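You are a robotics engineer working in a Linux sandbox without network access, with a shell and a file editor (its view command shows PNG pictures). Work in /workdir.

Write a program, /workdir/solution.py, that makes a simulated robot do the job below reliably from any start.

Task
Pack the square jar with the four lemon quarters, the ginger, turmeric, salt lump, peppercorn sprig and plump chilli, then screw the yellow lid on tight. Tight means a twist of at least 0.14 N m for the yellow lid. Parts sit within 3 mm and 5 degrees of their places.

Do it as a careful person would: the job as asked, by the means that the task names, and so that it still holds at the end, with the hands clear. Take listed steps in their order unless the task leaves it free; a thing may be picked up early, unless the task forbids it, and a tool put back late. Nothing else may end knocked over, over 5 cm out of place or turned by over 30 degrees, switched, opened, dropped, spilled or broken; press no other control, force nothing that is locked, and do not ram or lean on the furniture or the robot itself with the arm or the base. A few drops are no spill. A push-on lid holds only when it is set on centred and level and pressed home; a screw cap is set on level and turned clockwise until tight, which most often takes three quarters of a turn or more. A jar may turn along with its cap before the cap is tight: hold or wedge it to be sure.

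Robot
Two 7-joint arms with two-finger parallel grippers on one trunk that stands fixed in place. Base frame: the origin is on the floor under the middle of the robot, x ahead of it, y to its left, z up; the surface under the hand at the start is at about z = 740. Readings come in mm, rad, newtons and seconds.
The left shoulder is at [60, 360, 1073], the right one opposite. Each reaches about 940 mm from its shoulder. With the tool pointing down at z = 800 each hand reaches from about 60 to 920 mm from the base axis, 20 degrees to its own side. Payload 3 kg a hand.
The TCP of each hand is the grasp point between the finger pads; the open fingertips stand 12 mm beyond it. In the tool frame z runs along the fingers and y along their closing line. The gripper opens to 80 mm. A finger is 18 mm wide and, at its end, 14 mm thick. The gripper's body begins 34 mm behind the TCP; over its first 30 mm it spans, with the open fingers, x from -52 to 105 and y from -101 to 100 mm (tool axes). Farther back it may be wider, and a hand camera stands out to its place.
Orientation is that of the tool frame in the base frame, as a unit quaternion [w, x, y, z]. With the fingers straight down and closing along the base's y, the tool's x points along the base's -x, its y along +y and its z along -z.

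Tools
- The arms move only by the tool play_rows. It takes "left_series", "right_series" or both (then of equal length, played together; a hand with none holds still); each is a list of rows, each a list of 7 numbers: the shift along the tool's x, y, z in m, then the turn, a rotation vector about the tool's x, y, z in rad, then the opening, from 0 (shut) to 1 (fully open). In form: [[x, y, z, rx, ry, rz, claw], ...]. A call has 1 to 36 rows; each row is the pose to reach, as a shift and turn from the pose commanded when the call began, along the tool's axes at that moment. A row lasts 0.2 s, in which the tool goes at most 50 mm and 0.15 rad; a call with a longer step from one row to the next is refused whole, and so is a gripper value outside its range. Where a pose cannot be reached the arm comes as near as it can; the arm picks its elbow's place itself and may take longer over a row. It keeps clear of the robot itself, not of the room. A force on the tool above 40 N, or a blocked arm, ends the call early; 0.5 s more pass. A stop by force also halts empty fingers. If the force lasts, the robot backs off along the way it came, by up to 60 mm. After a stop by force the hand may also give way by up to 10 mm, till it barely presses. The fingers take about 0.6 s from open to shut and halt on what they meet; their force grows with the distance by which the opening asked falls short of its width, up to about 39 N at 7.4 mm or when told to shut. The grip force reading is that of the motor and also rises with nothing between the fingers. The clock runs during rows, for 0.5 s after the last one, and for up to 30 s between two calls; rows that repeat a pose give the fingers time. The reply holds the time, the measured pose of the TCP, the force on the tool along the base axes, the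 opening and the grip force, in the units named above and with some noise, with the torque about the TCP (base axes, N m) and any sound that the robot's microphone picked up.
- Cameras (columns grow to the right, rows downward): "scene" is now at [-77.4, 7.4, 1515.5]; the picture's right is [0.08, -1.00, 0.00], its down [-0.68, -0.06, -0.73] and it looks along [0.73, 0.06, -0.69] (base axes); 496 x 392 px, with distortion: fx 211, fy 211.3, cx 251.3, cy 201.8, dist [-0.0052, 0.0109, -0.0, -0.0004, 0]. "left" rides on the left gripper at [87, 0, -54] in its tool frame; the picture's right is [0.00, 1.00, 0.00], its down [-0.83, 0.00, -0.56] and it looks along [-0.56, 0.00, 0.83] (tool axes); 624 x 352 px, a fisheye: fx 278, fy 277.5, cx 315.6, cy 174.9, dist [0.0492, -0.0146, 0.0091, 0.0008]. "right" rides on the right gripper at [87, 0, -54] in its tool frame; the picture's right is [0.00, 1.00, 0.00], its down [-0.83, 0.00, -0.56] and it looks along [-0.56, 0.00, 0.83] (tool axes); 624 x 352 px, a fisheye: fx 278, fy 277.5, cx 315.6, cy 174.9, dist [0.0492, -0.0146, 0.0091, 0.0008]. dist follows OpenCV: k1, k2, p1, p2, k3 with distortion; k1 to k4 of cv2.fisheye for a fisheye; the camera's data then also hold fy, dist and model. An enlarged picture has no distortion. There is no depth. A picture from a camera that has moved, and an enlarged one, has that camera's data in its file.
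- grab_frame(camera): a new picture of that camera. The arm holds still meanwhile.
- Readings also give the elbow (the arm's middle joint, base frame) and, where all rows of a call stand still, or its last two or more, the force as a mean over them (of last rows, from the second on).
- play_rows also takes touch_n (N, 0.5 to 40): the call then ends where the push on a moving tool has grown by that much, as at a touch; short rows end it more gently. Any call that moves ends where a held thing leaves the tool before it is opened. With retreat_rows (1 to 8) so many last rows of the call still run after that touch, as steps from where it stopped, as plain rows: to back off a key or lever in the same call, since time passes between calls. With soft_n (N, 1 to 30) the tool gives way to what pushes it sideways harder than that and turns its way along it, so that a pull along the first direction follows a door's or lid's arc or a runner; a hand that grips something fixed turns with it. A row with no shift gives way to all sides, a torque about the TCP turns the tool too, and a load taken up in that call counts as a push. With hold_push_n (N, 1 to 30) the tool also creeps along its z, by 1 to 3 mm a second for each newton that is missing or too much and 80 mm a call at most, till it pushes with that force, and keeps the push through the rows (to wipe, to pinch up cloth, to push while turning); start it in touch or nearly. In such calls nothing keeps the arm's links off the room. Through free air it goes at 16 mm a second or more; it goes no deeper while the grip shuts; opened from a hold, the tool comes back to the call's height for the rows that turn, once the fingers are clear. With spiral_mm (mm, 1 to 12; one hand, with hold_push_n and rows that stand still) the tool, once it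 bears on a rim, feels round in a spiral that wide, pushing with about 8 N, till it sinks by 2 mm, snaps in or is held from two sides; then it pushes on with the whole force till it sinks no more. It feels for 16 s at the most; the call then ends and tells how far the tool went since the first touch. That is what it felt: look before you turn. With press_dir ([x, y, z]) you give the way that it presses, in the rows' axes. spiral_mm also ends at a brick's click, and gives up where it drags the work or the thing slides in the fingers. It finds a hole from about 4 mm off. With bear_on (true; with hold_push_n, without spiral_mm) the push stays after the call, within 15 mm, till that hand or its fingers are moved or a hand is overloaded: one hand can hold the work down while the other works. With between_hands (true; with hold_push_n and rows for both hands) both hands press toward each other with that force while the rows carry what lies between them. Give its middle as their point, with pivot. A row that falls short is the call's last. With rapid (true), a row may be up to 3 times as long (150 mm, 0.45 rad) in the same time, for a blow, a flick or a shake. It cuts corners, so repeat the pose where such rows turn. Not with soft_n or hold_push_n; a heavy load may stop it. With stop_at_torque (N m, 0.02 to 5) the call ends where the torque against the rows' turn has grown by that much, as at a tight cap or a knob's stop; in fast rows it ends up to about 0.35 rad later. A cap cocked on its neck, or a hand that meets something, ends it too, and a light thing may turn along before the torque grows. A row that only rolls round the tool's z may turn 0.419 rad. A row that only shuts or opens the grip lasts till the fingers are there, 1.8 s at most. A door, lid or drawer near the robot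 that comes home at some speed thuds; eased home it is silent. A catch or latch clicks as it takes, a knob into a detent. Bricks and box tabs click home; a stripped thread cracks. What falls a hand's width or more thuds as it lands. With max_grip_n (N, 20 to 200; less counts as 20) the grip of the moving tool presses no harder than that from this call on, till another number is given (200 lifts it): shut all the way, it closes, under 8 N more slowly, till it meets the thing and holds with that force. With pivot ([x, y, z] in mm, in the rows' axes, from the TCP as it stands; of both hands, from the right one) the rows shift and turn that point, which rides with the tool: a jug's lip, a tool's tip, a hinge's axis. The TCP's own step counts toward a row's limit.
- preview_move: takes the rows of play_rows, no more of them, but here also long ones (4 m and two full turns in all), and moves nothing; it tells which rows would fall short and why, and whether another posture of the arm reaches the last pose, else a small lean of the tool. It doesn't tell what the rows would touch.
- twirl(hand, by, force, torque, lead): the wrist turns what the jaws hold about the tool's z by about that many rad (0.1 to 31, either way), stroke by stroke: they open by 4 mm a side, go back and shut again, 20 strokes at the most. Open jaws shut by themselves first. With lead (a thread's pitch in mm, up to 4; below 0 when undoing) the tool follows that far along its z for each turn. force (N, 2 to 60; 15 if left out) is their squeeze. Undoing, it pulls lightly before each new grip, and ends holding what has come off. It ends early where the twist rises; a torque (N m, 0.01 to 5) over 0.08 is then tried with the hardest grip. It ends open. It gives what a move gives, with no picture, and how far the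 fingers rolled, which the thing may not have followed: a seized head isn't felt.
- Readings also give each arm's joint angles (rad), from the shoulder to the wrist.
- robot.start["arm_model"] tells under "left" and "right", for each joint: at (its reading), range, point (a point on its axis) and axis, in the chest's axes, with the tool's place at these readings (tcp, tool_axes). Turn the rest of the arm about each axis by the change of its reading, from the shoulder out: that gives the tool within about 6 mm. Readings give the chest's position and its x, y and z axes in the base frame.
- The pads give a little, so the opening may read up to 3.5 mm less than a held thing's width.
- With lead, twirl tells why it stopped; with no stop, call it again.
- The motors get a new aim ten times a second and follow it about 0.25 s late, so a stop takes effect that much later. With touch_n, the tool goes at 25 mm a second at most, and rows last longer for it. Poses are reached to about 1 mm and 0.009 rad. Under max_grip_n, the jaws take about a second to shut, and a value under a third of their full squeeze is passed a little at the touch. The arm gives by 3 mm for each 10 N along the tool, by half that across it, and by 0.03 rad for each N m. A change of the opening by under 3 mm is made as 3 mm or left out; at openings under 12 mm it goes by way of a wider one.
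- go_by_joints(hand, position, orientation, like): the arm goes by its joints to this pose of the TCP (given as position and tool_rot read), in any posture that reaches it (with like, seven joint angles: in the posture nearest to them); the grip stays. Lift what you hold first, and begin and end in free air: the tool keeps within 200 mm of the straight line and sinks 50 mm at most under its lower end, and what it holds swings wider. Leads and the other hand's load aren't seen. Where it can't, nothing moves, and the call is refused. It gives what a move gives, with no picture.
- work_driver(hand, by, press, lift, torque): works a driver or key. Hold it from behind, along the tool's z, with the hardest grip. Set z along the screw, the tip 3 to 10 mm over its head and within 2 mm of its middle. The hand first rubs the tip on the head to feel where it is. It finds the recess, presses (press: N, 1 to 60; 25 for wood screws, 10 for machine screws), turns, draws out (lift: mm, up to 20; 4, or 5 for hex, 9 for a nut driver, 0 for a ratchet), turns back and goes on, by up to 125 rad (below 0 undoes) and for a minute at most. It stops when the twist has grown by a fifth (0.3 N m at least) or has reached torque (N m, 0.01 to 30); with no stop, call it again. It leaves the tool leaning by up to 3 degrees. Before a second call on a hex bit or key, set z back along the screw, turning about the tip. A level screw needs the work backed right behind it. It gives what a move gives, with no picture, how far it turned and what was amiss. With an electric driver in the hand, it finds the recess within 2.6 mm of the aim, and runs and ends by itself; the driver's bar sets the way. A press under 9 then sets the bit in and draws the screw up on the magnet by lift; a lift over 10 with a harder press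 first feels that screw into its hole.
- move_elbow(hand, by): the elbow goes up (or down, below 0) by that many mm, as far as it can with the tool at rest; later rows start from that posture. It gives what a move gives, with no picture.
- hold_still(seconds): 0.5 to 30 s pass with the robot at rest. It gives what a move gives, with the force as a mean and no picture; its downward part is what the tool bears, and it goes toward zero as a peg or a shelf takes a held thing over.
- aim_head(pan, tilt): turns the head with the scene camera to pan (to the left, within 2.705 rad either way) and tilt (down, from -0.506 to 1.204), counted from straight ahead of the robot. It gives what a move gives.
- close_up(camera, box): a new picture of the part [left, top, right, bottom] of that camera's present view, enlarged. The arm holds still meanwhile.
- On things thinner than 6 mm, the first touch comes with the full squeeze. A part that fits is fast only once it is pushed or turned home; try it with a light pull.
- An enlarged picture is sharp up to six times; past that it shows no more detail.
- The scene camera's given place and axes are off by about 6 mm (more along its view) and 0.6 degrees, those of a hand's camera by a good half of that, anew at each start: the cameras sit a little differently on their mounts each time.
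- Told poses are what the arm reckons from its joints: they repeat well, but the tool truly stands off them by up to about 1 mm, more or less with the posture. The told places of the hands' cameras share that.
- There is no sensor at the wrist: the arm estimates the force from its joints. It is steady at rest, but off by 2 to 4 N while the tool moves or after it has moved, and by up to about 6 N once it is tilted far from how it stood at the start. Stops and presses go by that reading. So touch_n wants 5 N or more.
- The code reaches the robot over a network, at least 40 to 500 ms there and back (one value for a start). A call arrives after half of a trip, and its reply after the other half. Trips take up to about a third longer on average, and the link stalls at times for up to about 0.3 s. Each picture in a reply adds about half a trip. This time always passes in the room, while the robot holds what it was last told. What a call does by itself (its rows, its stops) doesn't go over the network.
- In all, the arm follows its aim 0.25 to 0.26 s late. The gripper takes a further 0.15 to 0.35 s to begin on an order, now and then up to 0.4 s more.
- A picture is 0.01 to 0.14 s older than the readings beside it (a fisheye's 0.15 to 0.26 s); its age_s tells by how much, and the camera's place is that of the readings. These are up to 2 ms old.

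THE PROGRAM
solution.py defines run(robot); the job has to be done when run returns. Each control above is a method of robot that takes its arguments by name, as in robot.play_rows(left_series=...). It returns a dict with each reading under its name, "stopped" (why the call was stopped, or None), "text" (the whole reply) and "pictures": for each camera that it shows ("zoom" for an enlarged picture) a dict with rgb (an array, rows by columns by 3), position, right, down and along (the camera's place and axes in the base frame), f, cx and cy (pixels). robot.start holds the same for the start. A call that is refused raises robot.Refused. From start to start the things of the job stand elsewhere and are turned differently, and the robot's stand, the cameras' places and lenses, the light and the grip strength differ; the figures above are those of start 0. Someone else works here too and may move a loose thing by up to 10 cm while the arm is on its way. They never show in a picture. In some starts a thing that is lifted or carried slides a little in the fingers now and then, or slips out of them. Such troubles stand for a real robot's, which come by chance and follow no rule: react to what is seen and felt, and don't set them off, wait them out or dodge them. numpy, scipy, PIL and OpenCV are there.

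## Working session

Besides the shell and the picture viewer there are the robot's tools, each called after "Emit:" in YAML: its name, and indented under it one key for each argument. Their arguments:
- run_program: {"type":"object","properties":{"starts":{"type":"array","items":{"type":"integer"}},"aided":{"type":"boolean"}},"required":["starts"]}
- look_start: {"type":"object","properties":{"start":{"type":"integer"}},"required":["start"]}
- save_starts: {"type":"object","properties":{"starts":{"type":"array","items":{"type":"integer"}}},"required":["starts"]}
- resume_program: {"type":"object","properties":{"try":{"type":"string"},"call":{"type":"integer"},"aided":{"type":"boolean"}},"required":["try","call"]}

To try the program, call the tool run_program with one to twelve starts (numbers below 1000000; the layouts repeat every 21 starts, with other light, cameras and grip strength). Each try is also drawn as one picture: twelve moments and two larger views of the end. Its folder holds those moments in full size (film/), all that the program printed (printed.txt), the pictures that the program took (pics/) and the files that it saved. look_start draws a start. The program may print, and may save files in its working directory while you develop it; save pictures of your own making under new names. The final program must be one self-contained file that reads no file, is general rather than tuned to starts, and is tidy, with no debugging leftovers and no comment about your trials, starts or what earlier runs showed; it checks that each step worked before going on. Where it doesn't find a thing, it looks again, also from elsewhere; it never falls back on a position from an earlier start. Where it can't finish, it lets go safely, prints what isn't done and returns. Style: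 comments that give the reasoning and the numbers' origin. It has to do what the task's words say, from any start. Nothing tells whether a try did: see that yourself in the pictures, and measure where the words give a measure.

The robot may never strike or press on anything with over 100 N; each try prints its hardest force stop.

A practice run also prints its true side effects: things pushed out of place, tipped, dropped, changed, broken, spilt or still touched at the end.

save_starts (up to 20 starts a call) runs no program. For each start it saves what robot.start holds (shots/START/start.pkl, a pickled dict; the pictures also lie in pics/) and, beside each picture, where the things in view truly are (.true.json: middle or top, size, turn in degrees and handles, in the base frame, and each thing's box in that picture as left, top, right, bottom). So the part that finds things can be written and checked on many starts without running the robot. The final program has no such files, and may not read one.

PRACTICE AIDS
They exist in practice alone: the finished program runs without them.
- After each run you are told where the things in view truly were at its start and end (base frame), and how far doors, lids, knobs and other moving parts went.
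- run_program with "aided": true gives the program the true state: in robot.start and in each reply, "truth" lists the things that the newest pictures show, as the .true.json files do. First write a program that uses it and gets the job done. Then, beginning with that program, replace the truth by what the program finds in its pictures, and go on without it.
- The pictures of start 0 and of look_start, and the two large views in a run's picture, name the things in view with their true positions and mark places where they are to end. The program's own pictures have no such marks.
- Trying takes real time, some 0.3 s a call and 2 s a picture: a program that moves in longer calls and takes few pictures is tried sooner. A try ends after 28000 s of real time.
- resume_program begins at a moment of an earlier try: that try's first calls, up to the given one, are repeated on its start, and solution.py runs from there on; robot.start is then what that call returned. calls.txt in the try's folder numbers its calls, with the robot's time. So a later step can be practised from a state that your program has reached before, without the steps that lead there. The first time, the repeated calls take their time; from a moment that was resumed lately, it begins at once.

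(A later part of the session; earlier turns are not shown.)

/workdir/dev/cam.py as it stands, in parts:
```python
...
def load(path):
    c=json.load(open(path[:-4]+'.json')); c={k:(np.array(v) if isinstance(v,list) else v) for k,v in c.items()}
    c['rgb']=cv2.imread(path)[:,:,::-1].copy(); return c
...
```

Emit:
run_program:
  starts: [2,3,4,5,7,8,11,16]
  aided: true

```text
start 2: the program ran to its end; ended at 573 s after 305 calls; force stops 0; side effects: none; picture: runs/015_start2/film.png
truly, at the start (base frame, mm): square jar middle [825.0, 120.0, 804.0], turned -107.0 degrees; lemon quarter middle [823.0, 316.0, 759.0], turned -35.0 degrees; lemon quarter middle [843.0, 239.0, 759.0], turned -10.0 degrees; lemon quarter middle [915.0, 345.0, 759.0], turned -18.0 degrees; lemon quarter middle [934.0, 273.0, 759.0], turned -43.0 degrees; ginger knob middle [624.0, -34.0, 759.0], turned -40.0 degrees; turmeric finger middle [644.0, -115.0, 758.0], turned -25.0 degrees; rock salt lump middle [695.0, -63.0, 759.0], turned -115.0 degrees; peppercorn sprig middle [745.0, -7.0, 757.0], turned -30.0 degrees; plump chilli middle [764.0, -102.0, 757.0], turned -32.0 degrees; yellow lid middle [682.0, 97.0, 748.0], turned -125.0 degrees; spice board middle [696.0, -62.0, 745.0], turned -80.0 degrees
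truly, at the end (base frame, mm): square jar middle [806.0, 107.0, 804.0], turned -107.0 degrees; yellow lid middle [806.0, 107.0, 863.0], turned -141.0 degrees

start 3: the program ran to its end; ended at 502 s after 284 calls; force stops 0; side effects: none; picture: runs/015_start3/film.png
truly, at the start (base frame, mm): square jar middle [763.0, 105.0, 804.0], turned -70.0 degrees; lemon quarter middle [728.0, 329.0, 759.0], turned -50.0 degrees; lemon quarter middle [727.0, 249.0, 759.0], turned -25.0 degrees; lemon quarter middle [825.0, 332.0, 759.0], turned -33.0 degrees; lemon quarter middle [824.0, 257.0, 759.0], turned -58.0 degrees; ginger knob middle [684.0, -49.0, 759.0], turned -48.0 degrees; turmeric finger middle [692.0, -132.0, 758.0], turned -33.0 degrees; rock salt lump middle [750.0, -89.0, 759.0], turned -123.0 degrees; peppercorn sprig middle [807.0, -41.0, 757.0], turned -38.0 degrees; plump chilli middle [812.0, -138.0, 757.0], turned -41.0 degrees; yellow lid middle [627.0, 135.0, 748.0], turned -81.0 degrees; lemon board middle [777.0, 298.0, 745.0], turned -85.0 degrees; spice board middle [751.0, -88.0, 745.0], turned -88.0 degrees
truly, at the end (base frame, mm): square jar middle [763.0, 105.0, 804.0], turned -70.0 degrees; yellow lid middle [763.0, 105.0, 863.0], turned -83.0 degrees

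start 4: the program ran to its end; ended at 504 s after 297 calls; force stops 0; side effects: none; picture: runs/015_start4/film.png
truly, at the start (base frame, mm): square jar middle [750.0, 123.0, 804.0], turned -96.0 degrees; lemon quarter middle [678.0, 329.0, 759.0], turned -49.0 degrees; lemon quarter middle [679.0, 249.0, 759.0], turned -24.0 degrees; lemon quarter middle [774.0, 335.0, 759.0], turned -32.0 degrees; lemon quarter middle [776.0, 260.0, 759.0], turned -57.0 degrees; ginger knob middle [728.0, -22.0, 759.0], turned -40.0 degrees; turmeric finger middle [748.0, -104.0, 758.0], turned -25.0 degrees; rock salt lump middle [799.0, -52.0, 759.0], turned -115.0 degrees; peppercorn sprig middle [849.0, 4.0, 757.0], turned -30.0 degrees; plump chilli middle [867.0, -91.0, 757.0], turned -32.0 degrees; yellow lid middle [660.0, 147.0, 748.0], turned -86.0 degrees; lemon board middle [727.0, 299.0, 745.0], turned -84.0 degrees
truly, at the end (base frame, mm): square jar middle [751.0, 120.0, 804.0], turned -103.0 degrees; yellow lid middle [751.0, 120.0, 863.0], turned -108.0 degrees

start 5: the program ran to its end; ended at 590 s after 283 calls; force stops 0; side effects: none; picture: runs/015_start5/film.png
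truly, at the start (base frame, mm): square jar middle [774.0, 111.0, 804.0], turned -91.0 degrees; lemon quarter middle [711.0, 296.0, 759.0], turned -48.0 degrees; lemon quarter middle [713.0, 216.0, 759.0], turned -23.0 degrees; lemon quarter middle [808.0, 303.0, 759.0], turned -31.0 degrees; lemon quarter middle [809.0, 228.0, 759.0], turned -56.0 degrees; ginger knob middle [629.0, -21.0, 759.0], turned -44.0 degrees; turmeric finger middle [642.0, -104.0, 758.0], turned -29.0 degrees; rock salt lump middle [698.0, -57.0, 759.0], turned -119.0 degrees; peppercorn sprig middle [751.0, -5.0, 757.0], turned -34.0 degrees; plump chilli middle [763.0, -101.0, 757.0], turned -37.0 degrees; yellow lid middle [640.0, 120.0, 748.0], turned -95.0 degrees; spice board middle [698.0, -55.0, 745.0], turned -84.0 degrees; lemon board middle [761.0, 267.0, 745.0], turned -83.0 degrees
truly, at the end (base frame, mm): square jar middle [774.0, 112.0, 804.0], turned -91.0 degrees; yellow lid middle [774.0, 112.0, 863.0], turned -101.0 degrees

start 7: the program ran to its end; ended at 587 s after 273 calls; force stops 0; side effects: none; picture: runs/015_start7/film.png
truly, at the start (base frame, mm): square jar middle [776.0, 138.0, 804.0], turned -83.0 degrees; lemon quarter middle [710.0, 333.0, 759.0], turned -28.0 degrees; lemon quarter middle [739.0, 258.0, 759.0], turned -3.0 degrees; lemon quarter middle [799.0, 372.0, 759.0], turned -11.0 degrees; lemon quarter middle [826.0, 302.0, 759.0], turned -36.0 degrees; ginger knob middle [624.0, 12.0, 759.0], turned -51.0 degrees; turmeric finger middle [628.0, -72.0, 758.0], turned -36.0 degrees; rock salt lump middle [688.0, -30.0, 759.0], turned -126.0 degrees; peppercorn sprig middle [747.0, 16.0, 757.0], turned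 -41.0 degrees; plump chilli middle [748.0, -81.0, 757.0], turned -43.0 degrees; yellow lid middle [660.0, 120.0, 748.0], turned -89.0 degrees; spice board middle [689.0, -29.0, 745.0], turned -91.0 degrees; lemon board middle [767.0, 322.0, 745.0], turned -63.0 degrees
truly, at the end (base frame, mm): square jar middle [776.0, 139.0, 804.0], turned -83.0 degrees; yellow lid middle [776.0, 139.0, 863.0], turned -104.0 degrees

start 8: the program ran to its end; ended at 552 s after 273 calls; force stops 0; side effects: none; picture: runs/015_start8/film.png
truly, at the start (base frame, mm): square jar middle [797.0, 115.0, 804.0], turned -68.0 degrees; lemon quarter middle [710.0, 353.0, 759.0], turned -85.0 degrees; lemon quarter middle [663.0, 288.0, 759.0], turned -60.0 degrees; lemon quarter middle [791.0, 300.0, 759.0], turned -68.0 degrees; lemon quarter middle [747.0, 239.0, 759.0], turned -93.0 degrees; ginger knob middle [691.0, 2.0, 759.0], turned -65.0 degrees; turmeric finger middle [675.0, -81.0, 758.0], turned -50.0 degrees; rock salt lump middle [743.0, -56.0, 759.0], turned -140.0 degrees; peppercorn sprig middle [812.0, -26.0, 757.0], turned -55.0 degrees; plump chilli middle [788.0, -120.0, 757.0], turned -58.0 degrees; yellow lid middle [707.0, 123.0, 748.0], turned -87.0 degrees; lemon board middle [732.0, 300.0, 745.0], turned -120.0 degrees; spice board middle [744.0, -55.0, 745.0], turned -105.0 degrees
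truly, at the end (base frame, mm): square jar middle [796.0, 115.0, 804.0], turned -68.0 degrees; yellow lid middle [796.0, 115.0, 863.0], turned -102.0 degrees

start 11: the program ran to its end; ended at 383 s after 261 calls; force stops 0; side effects: none; picture: runs/015_start11/film.png
truly, at the start (base frame, mm): square jar middle [830.0, 101.0, 804.0], turned -112.0 degrees; lemon quarter middle [755.0, 361.0, 759.0], turned -69.0 degrees; lemon quarter middle [729.0, 285.0, 759.0], turned -44.0 degrees; lemon quarter middle [848.0, 332.0, 759.0], turned -52.0 degrees; lemon quarter middle [823.0, 262.0, 759.0], turned -77.0 degrees; ginger knob middle [673.0, -52.0, 759.0], turned -50.0 degrees; turmeric finger middle [678.0, -136.0, 758.0], turned -35.0 degrees; rock salt lump middle [738.0, -94.0, 759.0], turned -125.0 degrees; peppercorn sprig middle [796.0, -48.0, 757.0], turned -40.0 degrees; plump chilli middle [798.0, -145.0, 757.0], turned -42.0 degrees; yellow lid middle [719.0, 47.0, 748.0], turned -95.0 degrees; spice board middle [738.0, -93.0, 745.0], turned -90.0 degrees
truly, at the end (base frame, mm): square jar middle [804.0, 95.0, 804.0], turned -112.0 degrees; yellow lid middle [719.0, 47.0, 748.0], turned -95.0 degrees

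start 16: the program ran to its end; ended at 619 s after 288 calls; force stops 0; side effects: none; picture: runs/015_start16/film.png
truly, at the start (base frame, mm): square jar middle [773.0, 101.0, 804.0], turned -100.0 degrees; lemon quarter middle [715.0, 288.0, 759.0], turned -47.0 degrees; lemon quarter middle [719.0, 208.0, 759.0], turned -22.0 degrees; lemon quarter middle [811.0, 298.0, 759.0], turned -30.0 degrees; lemon quarter middle [815.0, 223.0, 759.0], turned -55.0 degrees; ginger knob middle [740.0, -5.0, 759.0], turned -62.0 degrees; turmeric finger middle [728.0, -88.0, 758.0], turned -47.0 degrees; rock salt lump middle [795.0, -59.0, 759.0], turned -137.0 degrees; peppercorn sprig middle [862.0, -26.0, 757.0], turned -52.0 degrees; plump chilli middle [844.0, -121.0, 757.0], turned -54.0 degrees; yellow lid middle [693.0, 108.0, 748.0], turned -86.0 degrees; spice board middle [796.0, -58.0, 745.0], turned -102.0 degrees
truly, at the end (base frame, mm): square jar middle [774.0, 100.0, 804.0], turned -106.0 degrees; yellow lid middle [774.0, 100.0, 863.0], turned -106.0 degrees
```

```bash
cd /workdir; for s in 2 3 4 5 7 8 11 16; do echo "== $s"; grep -v "^   turned\|^   idle\|fetch\|^    width" runs/015_start$s/out.txt | cut -c1-190 | uniq | head -14; grep "turned" runs/015_start$s/out.txt | awk '{printf "%s:%s ",$2,$4}'; echo; done
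```

```text
== 2
[372] move jar [825. 120.] [804. 108.]
   [399] moved square jar [825.0, 120.0, 804.0] -> [805.0, 107.0, 804.0] yaw -107.0 -107.0 tilt 0 hands [750.2, 279.9, 1039.9] [479.9, -329.8, 1080.1]
   [432] play_rows stopped in row 20 (left hand): the force on the tool changed by as much as was asked; the commanded pose now lies on the row's line, as far along as the tool got []
lid set True [0.24813793 0.17476223 0.20012894] [ 0.4 -1.9  2.1]
   [435] moved yellow lid [805.0, 107.0, 958.0] -> [806.0, 107.0, 867.0] yaw -140.0 -140.0 tilt 0 hands [805.5, 107.5, 962.5] [480.0, -329.9, 1080.1]
   [553] moved yellow lid [806.0, 107.0, 867.0] -> [806.0, 107.0, 863.0] yaw -140.0 -141.0 tilt 0 hands [805.6, 107.7, 963.1] [802.1, 95.2, 807.9]
end 573.1 [('lemon ', 755.0), ('rock s', 781.0), ('pepper', 801.0), ('turmer', 781.0), ('plump ', 801.0), ('ginger', 773.0)]
20:-0.37 40:-0.42 60:-0.34 80:-0.47 100:-0.61 120:-0.61 140:-0.51 160:-0.40 180:-0.36 200:-0.40 220:-0.52 240:-0.44 260:-0.38 280:-0.38 300:-0.43 320:-0.47 340:-0.32 345:-0.26 350:-0.24 355:-0.18 360:-0.22 365:-0.22 370:0.07 
== 3
   [329] moved yellow lid [627.0, 135.0, 748.0] -> [625.0, 66.0, 748.0] yaw -81.0 -82.0 tilt 0 hands [627.5, 135.1, 808.7] [479.5, -330.1, 1080.2]
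Trying again: the lid is no longer there
   [339] moved yellow lid [625.0, 66.0, 748.0] -> [624.0, 37.0, 748.0] yaw -82.0 -83.0 tilt 0 hands [749.8, 280.1, 1040.2] [479.5, -330.0, 1080.2]
   [371] play_rows stopped in row 20 (left hand): the force on the tool changed by as much as was asked; the commanded pose now lies on the row's line, as far along as the tool got []
lid set True [ 0.5 -0.2  0.2] [-0.3 -0.7  1.1]
   [373] moved yellow lid [763.0, 105.0, 956.0] -> [763.0, 105.0, 867.0] yaw -83.0 -83.0 tilt 0 hands [763.2, 105.4, 962.8] [480.0, -329.8, 1080.3]
   [485] moved yellow lid [763.0, 105.0, 867.0] -> [763.0, 105.0, 863.0] yaw -83.0 -83.0 tilt 0 hands [762.8, 104.9, 962.7] [750.2, 100.0, 807.7]
end 502.4 [('lemon ', 761.0), ('lemon ', 755.0), ('lemon ', 759.0), ('plump ', 793.0), ('ginger', 780.0), ('rock s', 796.0), ('pepper', 812.0), ('turmer', 788.0)]
20:-0.43 40:-0.43 60:-0.24 65:-0.16 70:-0.36 80:-0.27 100:-0.32 120:-0.18 125:-0.36 145:-0.29 160:-0.32 180:-0.33 200:-0.32 220:-0.22 240:-0.24 260:-0.50 280:-0.24 300:-0.23 320:-0.43 340:-0.15 345:-0.10 350:-0.03 355:0.02 360:-0.02 365:0.67 
== 4
   [359] play_rows stopped in row 20 (left hand): the force on the tool changed by as much as was asked; the commanded pose now lies on the row's line, as far along as the tool got []
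lid set True [0.01575113 0.19251976 0.20044258] [ 0.4  0.1 -0.4]
   [361] moved yellow lid [749.0, 123.0, 956.0] -> [749.0, 123.0, 867.0] yaw -101.0 -101.0 tilt 0 hands [749.6, 123.3, 962.8] [479.8, -330.0, 1079.9]
   [470] play_rows stopped in row 3 (left hand): the torque grew by the amount asked; the commanded pose is now the measured one []
   [471] play_rows stopped in row 3 (left hand): the torque grew by the amount asked; the commanded pose is now the measured one []
   [473] play_rows stopped in row 6 (left hand): the torque grew by the amount asked; the commanded pose is now the measured one []
   [474] play_rows stopped in row 2 (left hand): the torque grew by the amount asked; the commanded pose is now the measured one []
   [476] play_rows stopped in row 3 (left hand): the torque grew by the amount asked; the commanded pose is now the measured one []
   [481] play_rows stopped in row 3 (left hand): the torque grew by the amount asked; the commanded pose is now the measured one []
   [482] play_rows stopped in row 3 (left hand): the torque grew by the amount asked; the commanded pose is now the measured one []
   [488] moved square jar [748.0, 123.0, 804.0] -> [751.0, 120.0, 804.0] yaw -95.0 -103.0 tilt 0 hands [748.6, 125.9, 962.1] [748.8, 107.4, 809.0]
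   [488] moved yellow lid [748.0, 123.0, 867.0] -> [751.0, 120.0, 863.0] yaw -101.0 -108.0 tilt 0 hands [748.6, 125.9, 962.1] [748.8, 107.4, 809.0]
end 503.6 [('lemon ', 767.0), ('rock s', 772.0), ('pepper', 789.0), ('turmer', 782.0), ('plump ', 789.0), ('ginger', 770.0)]
20:-0.11 40:-0.14 60:-0.21 80:-0.06 100:-0.01 105:-0.04 125:-0.09 145:-0.19 160:-0.27 180:-0.23 200:-0.13 220:-0.07 240:-0.13 260:-0.16 280:-0.20 300:-0.23 320:-0.21 340:-0.15 360:-0.09 380:-0.11 400:0.07 405:-0.32 425:-0.41 445:-0.21 465:-0.43 480:-0.49 500:-0.33 520:-0.30 540:0.40 
== 5
   [427] play_rows stopped in row 21 (left hand): the force on the tool changed by as much as was asked; the commanded pose now lies on the row's line, as far along as the tool got []
lid set True [-0.07939219 -0.2211777  -0.19975359] [-1.6 -0.6 -0.4]
   [430] moved yellow lid [774.0, 111.0, 958.0] -> [774.0, 112.0, 867.0] yaw -101.0 -101.0 tilt 0 hands [773.4, 110.8, 963.6] [480.0, -330.0, 1080.1]
   [568] moved yellow lid [774.0, 112.0, 867.0] -> [774.0, 112.0, 863.0] yaw -101.0 -101.0 tilt 0 hands [774.1, 112.1, 963.4] [774.1, 98.5, 808.5]
end 589.5 [('lemon ', 755.0), ('lemon ', 757.0), ('lemon ', 779.0), ('turmer', 776.0), ('pepper', 803.0), ('plump ', 788.0), ('ginger', 765.0), ('rock s', 784.0)]
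20:-0.04 40:-0.03 60:-0.04 80:-0.06 100:-0.01 120:-0.02 140:-0.06 160:-0.04 180:-0.10 200:-0.10 220:-0.06 240:0.04 260:0.09 265:0.11 270:0.10 275:0.11 280:0.10 285:0.11 290:0.10 295:0.10 300:0.10 305:0.10 310:-0.01 320:-0.10 340:-0.07 360:0.07 365:0.26 370:0.30 375:0.42 
== 7
   [432] play_rows stopped in row 21 (left hand): the force on the tool changed by as much as was asked; the commanded pose now lies on the row's line, as far along as the tool got []
lid set True [-0.04544116  0.33662098  0.40014686] [ 0.1 -0.6 -1.1]
   [435] moved yellow lid [777.0, 139.0, 957.0] -> [777.0, 139.0, 867.0] yaw -104.0 -104.0 tilt 0 hands [775.4, 137.7, 962.1] [480.3, -330.0, 1079.8]
   [564] moved yellow lid [776.0, 139.0, 867.0] -> [776.0, 139.0, 863.0] yaw -104.0 -104.0 tilt 0 hands [775.9, 139.2, 963.4] [764.2, 137.8, 807.3]
end 586.5 [('lemon ', 775.0), ('pepper', 801.0), ('turmer', 781.0), ('ginger', 776.0), ('plump ', 792.0), ('rock s', 786.0)]
20:0.11 40:0.19 60:0.15 80:0.03 100:0.20 120:0.19 140:0.32 145:0.28 160:0.24 180:0.27 200:0.24 220:0.16 240:0.23 260:0.12 280:0.15 300:0.25 320:0.26 340:0.31 345:0.36 350:0.38 355:0.44 360:0.33 365:1.02 
== 8
   [412] play_rows stopped in row 20 (left hand): the force on the tool changed by as much as was asked; the commanded pose now lies on the row's line, as far along as the tool got []
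lid set True [ 0.29797751 -0.44946073  0.60040172] [-1.2  0.1  1.7]
   [415] moved yellow lid [797.0, 115.0, 955.0] -> [796.0, 115.0, 867.0] yaw -102.0 -102.0 tilt 0 hands [797.4, 115.4, 962.0] [480.0, -330.1, 1079.8]
   [530] moved yellow lid [796.0, 115.0, 867.0] -> [796.0, 115.0, 863.0] yaw -102.0 -102.0 tilt 0 hands [795.4, 115.7, 962.6] [783.8, 110.7, 808.2]
end 551.4 [('plump ', 794.0), ('pepper', 797.0), ('rock s', 786.0), ('ginger', 775.0), ('turmer', 769.0), ('lemon ', 760.0), ('lemon ', 757.0)]
20:-0.35 40:-0.36 60:-0.47 80:-0.32 100:-0.31 120:-0.33 140:-0.38 160:-0.36 180:-0.30 200:-0.29 220:-0.30 240:-0.44 260:-0.52 280:-0.48 300:-0.50 320:-0.52 340:-0.44 360:-0.36 380:-0.07 385:0.19 
== 11
[324] move jar [830. 101.] [804.  96.]
   [348] moved square jar [830.0, 101.0, 804.0] -> [804.0, 95.0, 804.0] yaw -112.0 -112.0 tilt 0 hands [750.0, 280.0, 1039.4] [479.8, -329.7, 1079.7]
Trying again: no grip reaches the lemon
end 383.0 [('rock s', 776.0), ('pepper', 802.0), ('turmer', 774.0), ('lemon ', 769.0), ('plump ', 781.0), ('ginger', 781.0)]

== 16
   [455] play_rows stopped in row 19 (left hand): the force on the tool changed by as much as was asked; the commanded pose now lies on the row's line, as far along as the tool got []
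lid set True [-0.77478124 -0.2914886   0.30041309] [-0.3  2.   2.2]
   [458] moved yellow lid [773.0, 102.0, 954.0] -> [772.0, 101.0, 867.0] yaw -100.0 -100.0 tilt 0 hands [772.2, 101.8, 962.5] [480.3, -330.0, 1080.0]
   [578] play_rows stopped in row 5 (left hand): the torque grew by the amount asked; the commanded pose is now the measured one []
   [579] play_rows stopped in row 3 (left hand): the torque grew by the amount asked; the commanded pose is now the measured one []
   [581] play_rows stopped in row 3 (left hand): the torque grew by the amount asked; the commanded pose is now the measured one []
   [590] play_rows stopped in row 5 (left hand): the torque grew by the amount asked; the commanded pose is now the measured one []
   [591] play_rows stopped in row 3 (left hand): the torque grew by the amount asked; the commanded pose is now the measured one []
   [598] moved yellow lid [772.0, 100.0, 867.0] -> [774.0, 99.0, 863.0] yaw -100.0 -106.0 tilt 0 hands [773.1, 101.6, 963.0] [770.4, 87.9, 807.8]
end 618.4 [('pepper', 917.0), ('turmer', 777.0), ('plump ', 920.0), ('ginger', 771.0), ('lemon ', 760.0), ('lemon ', 757.0), ('lemon ', 776.0), ('rock s', 773.0)]
20:-0.51 40:-0.45 60:-0.43 80:-0.43 100:-0.37 120:-0.38 140:-0.31 145:-0.25 150:-0.32 155:-0.21 160:-0.47 180:-0.48 200:-0.50 220:-0.57 240:-0.60 260:-0.65 280:-0.66 300:-0.57 320:-0.61 340:-0.39 360:-0.31 365:-0.57 385:-0.47 400:-0.55 420:-0.42 440:-0.33 445:0.32 
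```

```bash
cd /workdir && cat > dev/data.py <<'E'
import pickle,glob,cv2,numpy as np
def runs(pat='0*'):
    return sorted(d[:-8] for d in glob.glob(f'/workdir/runs/{pat}/log.pkl') if '011_' not in d)
def log(d):
    L=pickle.load(open(d+'/log.pkl','rb'))
    for e in L: e['pic']['rgb']=cv2.imdecode(e['pic']['rgb'],1)
    return L
def save(path,ims,cols,W=None):
    if W: ims=[cv2.resize(i,(W,int(i.shape[0]*W/i.shape[1])),interpolation=cv2.INTER_AREA if W<i.shape[1] else cv2.INTER_CUBIC) for i in ims]
    H=max(i.shape[0] for i in ims); W=max(i.shape[1] for i in ims); R=-(-len(ims)//cols)
    o=np.zeros((R*H,cols*W,3),np.uint8)
    for k,i in enumerate(ims): o[k//cols*H:k//cols*H+i.shape[0],k%cols*W:k%cols*W+i.shape[1]]=np.clip(i,0,255)
    cv2.imwrite(path,o[:,:,::-1])
E
python3 - <<'E'
import sys; sys.path.insert(0,'dev')
from data import *
ims=[]
for d in runs()[:4]:
    L=log(d); ims+=[255*(e['pic']['rgb']/255)**.7 for e in L[:8] if e['kind']=='zoom']
print({k:v for k,v in L[2]['pic'].items() if k!='rgb'},L[2]['pic']['rgb'].shape)
print({k:v for k,v in L[1]['pic'].items() if k!='rgb'})
save('/tmp/m.png',ims[:12],6,260)
E
for s in 4 16 5; do grep "turned" runs/015_start$s/out.txt | awk '{printf "%s:%s%s ",$2,$8,($9=="True"?"!":"")}'; echo; done
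```

```text
20:0.05 40:0.10 60:0.13 80:0.04 100:0.05 105:0.02 125:0.07 145:0.08 160:0.10 180:0.03 200:0.07 220:0.00 240:0.10 260:0.01 280:-0.02 300:-0.02 320:0.00 340:0.15 360:0.22 380:0.47 400:0.60 405:0.03! 425:-0.08! 445:0.07! 465:-0.03! 480:-0.04! 500:-0.10! 520:0.05! 540:0.69 
20:-0.07 40:0.08 60:-0.04 80:-0.06 100:0.04 120:0.03 140:0.00 145:-0.02 150:0.02 155:0.02 160:0.06 180:0.00 200:-0.04 220:-0.13 240:0.08 260:-0.04 280:-0.10 300:-0.06 320:-0.04 340:-0.02 360:0.19 365:-0.03! 385:-0.11! 400:-0.05! 420:-0.12! 440:-0.14! 445:0.45 
20:-0.09 40:-0.17 60:-0.08 80:-0.09 100:-0.01 120:-0.11 140:-0.18 160:-0.04 180:-0.08 200:0.10 220:-0.14 240:-0.12 260:0.03 265:-0.05 270:-0.08 275:-0.11 280:-0.01 285:-0.05 290:-0.09 295:-0.16 300:-0.11 305:-0.15 310:-0.03 320:-0.09 340:0.04 360:0.14 365:0.23 370:0.11 375:0.42 Traceback (most recent call last):
  File "<stdin>", line 5, in <module>
  File "/workdir/dev/data.py", line 6, in log
    for e in L: e['pic']['rgb']=cv2.imdecode(e['pic']['rgb'],1)
                                             ~^^^^^^^
TypeError: tuple indices must be integers or slices, not str
```

View /tmp/m.png

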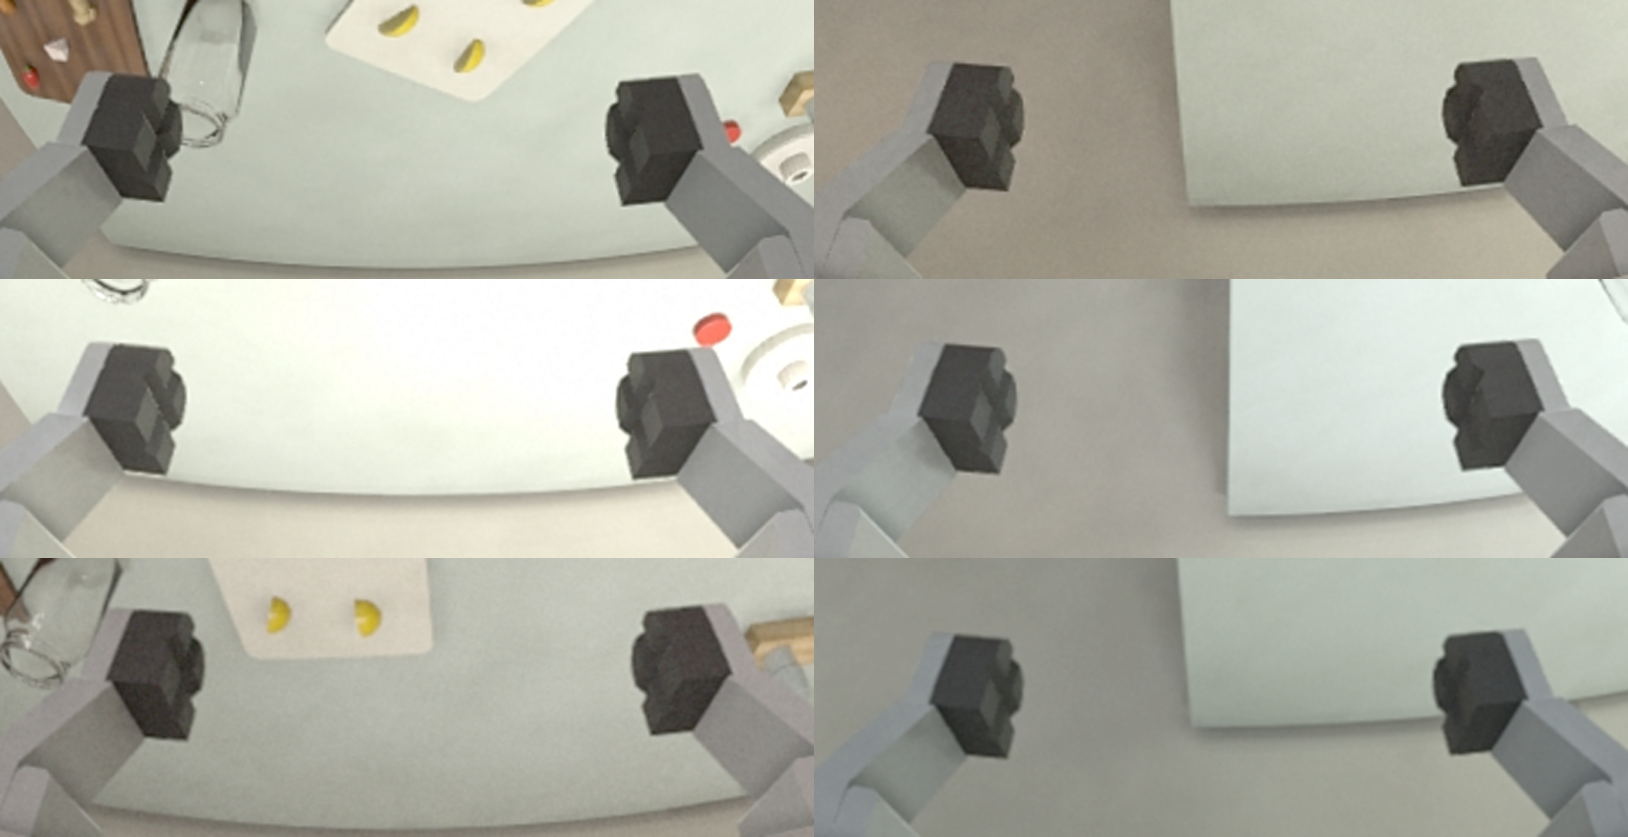

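```bash
cd /workdir && sed -i "s/if '011_' not in d/if d.split('\/')[-2]>='014'/" dev/data.py && python3 - <<'E'
import sys; sys.path.insert(0,'dev')
from data import *
ims=[]
for d in runs()[:3]:
    L=log(d); ims+=[255*(e['pic']['rgb']/255)**.7 for e in L[:8] if e['kind']=='zoom']
print({k:v for k,v in L[2]['pic'].items() if k!='rgb'},L[2]['pic']['rgb'].shape)
print({k:v for k,v in L[1]['pic'].items() if k!='rgb'})
save('/tmp/m.png',ims[:8],4,380)
E
```

```text
{'position': array([ 811.5,  292. , 1119.8]), 'right': array([ 0.1741, -0.9847,  0.0047]), 'down': array([-0.9553, -0.1678,  0.2433]), 'along': array([-0.2388, -0.0468, -0.97  ]), 'f': 1221.9, 'cx': 772.4, 'cy': -224.6, 'age_s': 0.234} (624, 624, 3)
{'position': array([ 811.5,  292. , 1119.9]), 'right': array([ 0.1739, -0.9847,  0.0046]), 'down': array([-0.9554, -0.1676,  0.2432]), 'along': array([-0.2387, -0.0467, -0.97  ]), 'f': 278.0, 'cx': 315.6, 'cy': 174.9, 'fy': 277.5, 'dist': array([ 0.0492, -0.0146,  0.0091,  0.0008]), 'model': 'fisheye', 'age_s': 0.235}
```

View /tmp/m.png

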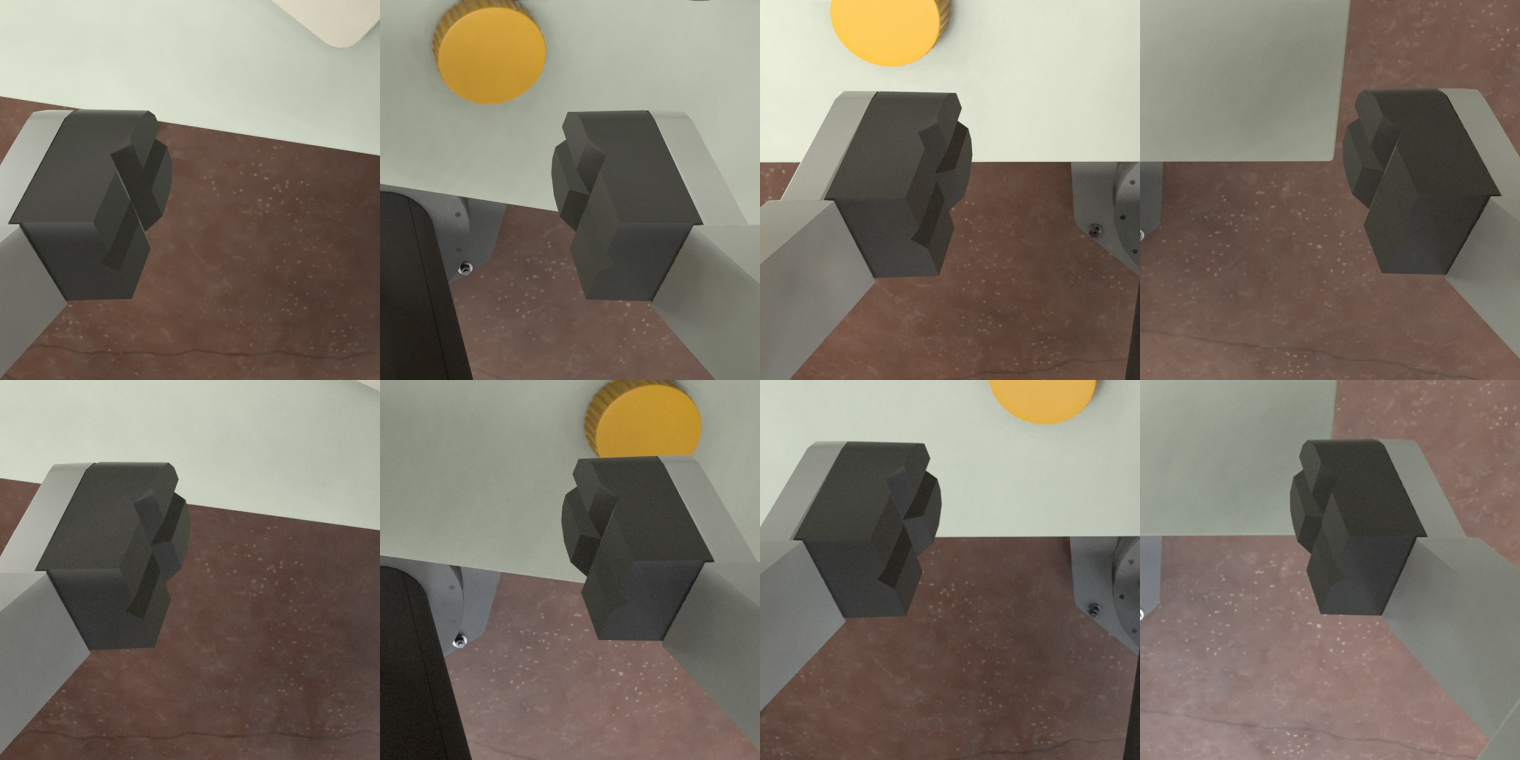

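```bash
cd /workdir && python3 - <<'E'
import sys; sys.path.insert(0,'dev')
from data import *
L=log('/workdir/runs/015_start7')
for i,e in enumerate(L): print(i,e['cam'][0],e['tags'][1] if e['kind']!='zoom' else 'ZOOM',e['station'] or '',end=' | ')
pick=[0,1,4,5,8,9]+[i for i,e in enumerate(L) if e['tags'][1] in('fetch','drop_in')][16:20]+[i for i,e in enumerate(L) if e['tags'][1] in('set_lid','screw') and e['kind']!='zoom']
print(pick)
save('/tmp/m.png',[L[i]['pic']['rgb'] for i in pick],3)
E
```

```text
0 l run front | 1 l run over | 2 l ZOOM over | 3 l ZOOM over | 4 r run front | 5 r run over | 6 r ZOOM over | 7 r ZOOM over | 8 r survey over | 9 l survey wait | 10 l fetch  | 11 l fetch  | 12 l drop_in  | 13 l drop_in  | 14 l survey over | 15 r survey wait | 16 l fetch  | 17 l fetch  | 18 l drop_in  | 19 l drop_in  | 20 l survey over | 21 r survey wait | 22 l fetch  | 23 l fetch  | 24 l drop_in  | 25 l drop_in  | 26 l survey over | 27 r survey wait | 28 l fetch  | 29 l fetch  | 30 l drop_in  | 31 l drop_in  | 32 l survey over | 33 r survey wait | 34 l fetch  | 35 l fetch  | 36 l drop_in  | 37 l drop_in  | 38 l survey over | 39 r survey wait | 40 r fetch  | 41 r fetch  | 42 r drop_in  | 43 r drop_in  | 44 r survey over | 45 l survey wait | 46 r fetch  | 47 r fetch  | 48 r drop_in  | 49 r drop_in  | 50 r survey over | 51 l survey wait | 52 l fetch  | 53 l fetch  | 54 l drop_in  | 55 l drop_in  | 56 l survey over | 57 r survey wait | 58 r fetch  | 59 r fetch  | 60 r drop_in  | 61 r drop_in  | 62 r survey over | 63 l survey wait | 64 l fetch  | 65 l fetch  | 66 l set_lid  | 67 l ZOOM  | 68 l set_lid  | 69 l survey over | 70 r survey wait | 71 r screw  | 72 l screw  | 73 l ZOOM  | 74 l screw  | 75 l survey over | 76 r survey wait | [0, 1, 4, 5, 8, 9, 34, 35, 36, 37, 66, 68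, 71, 72, 74]
```

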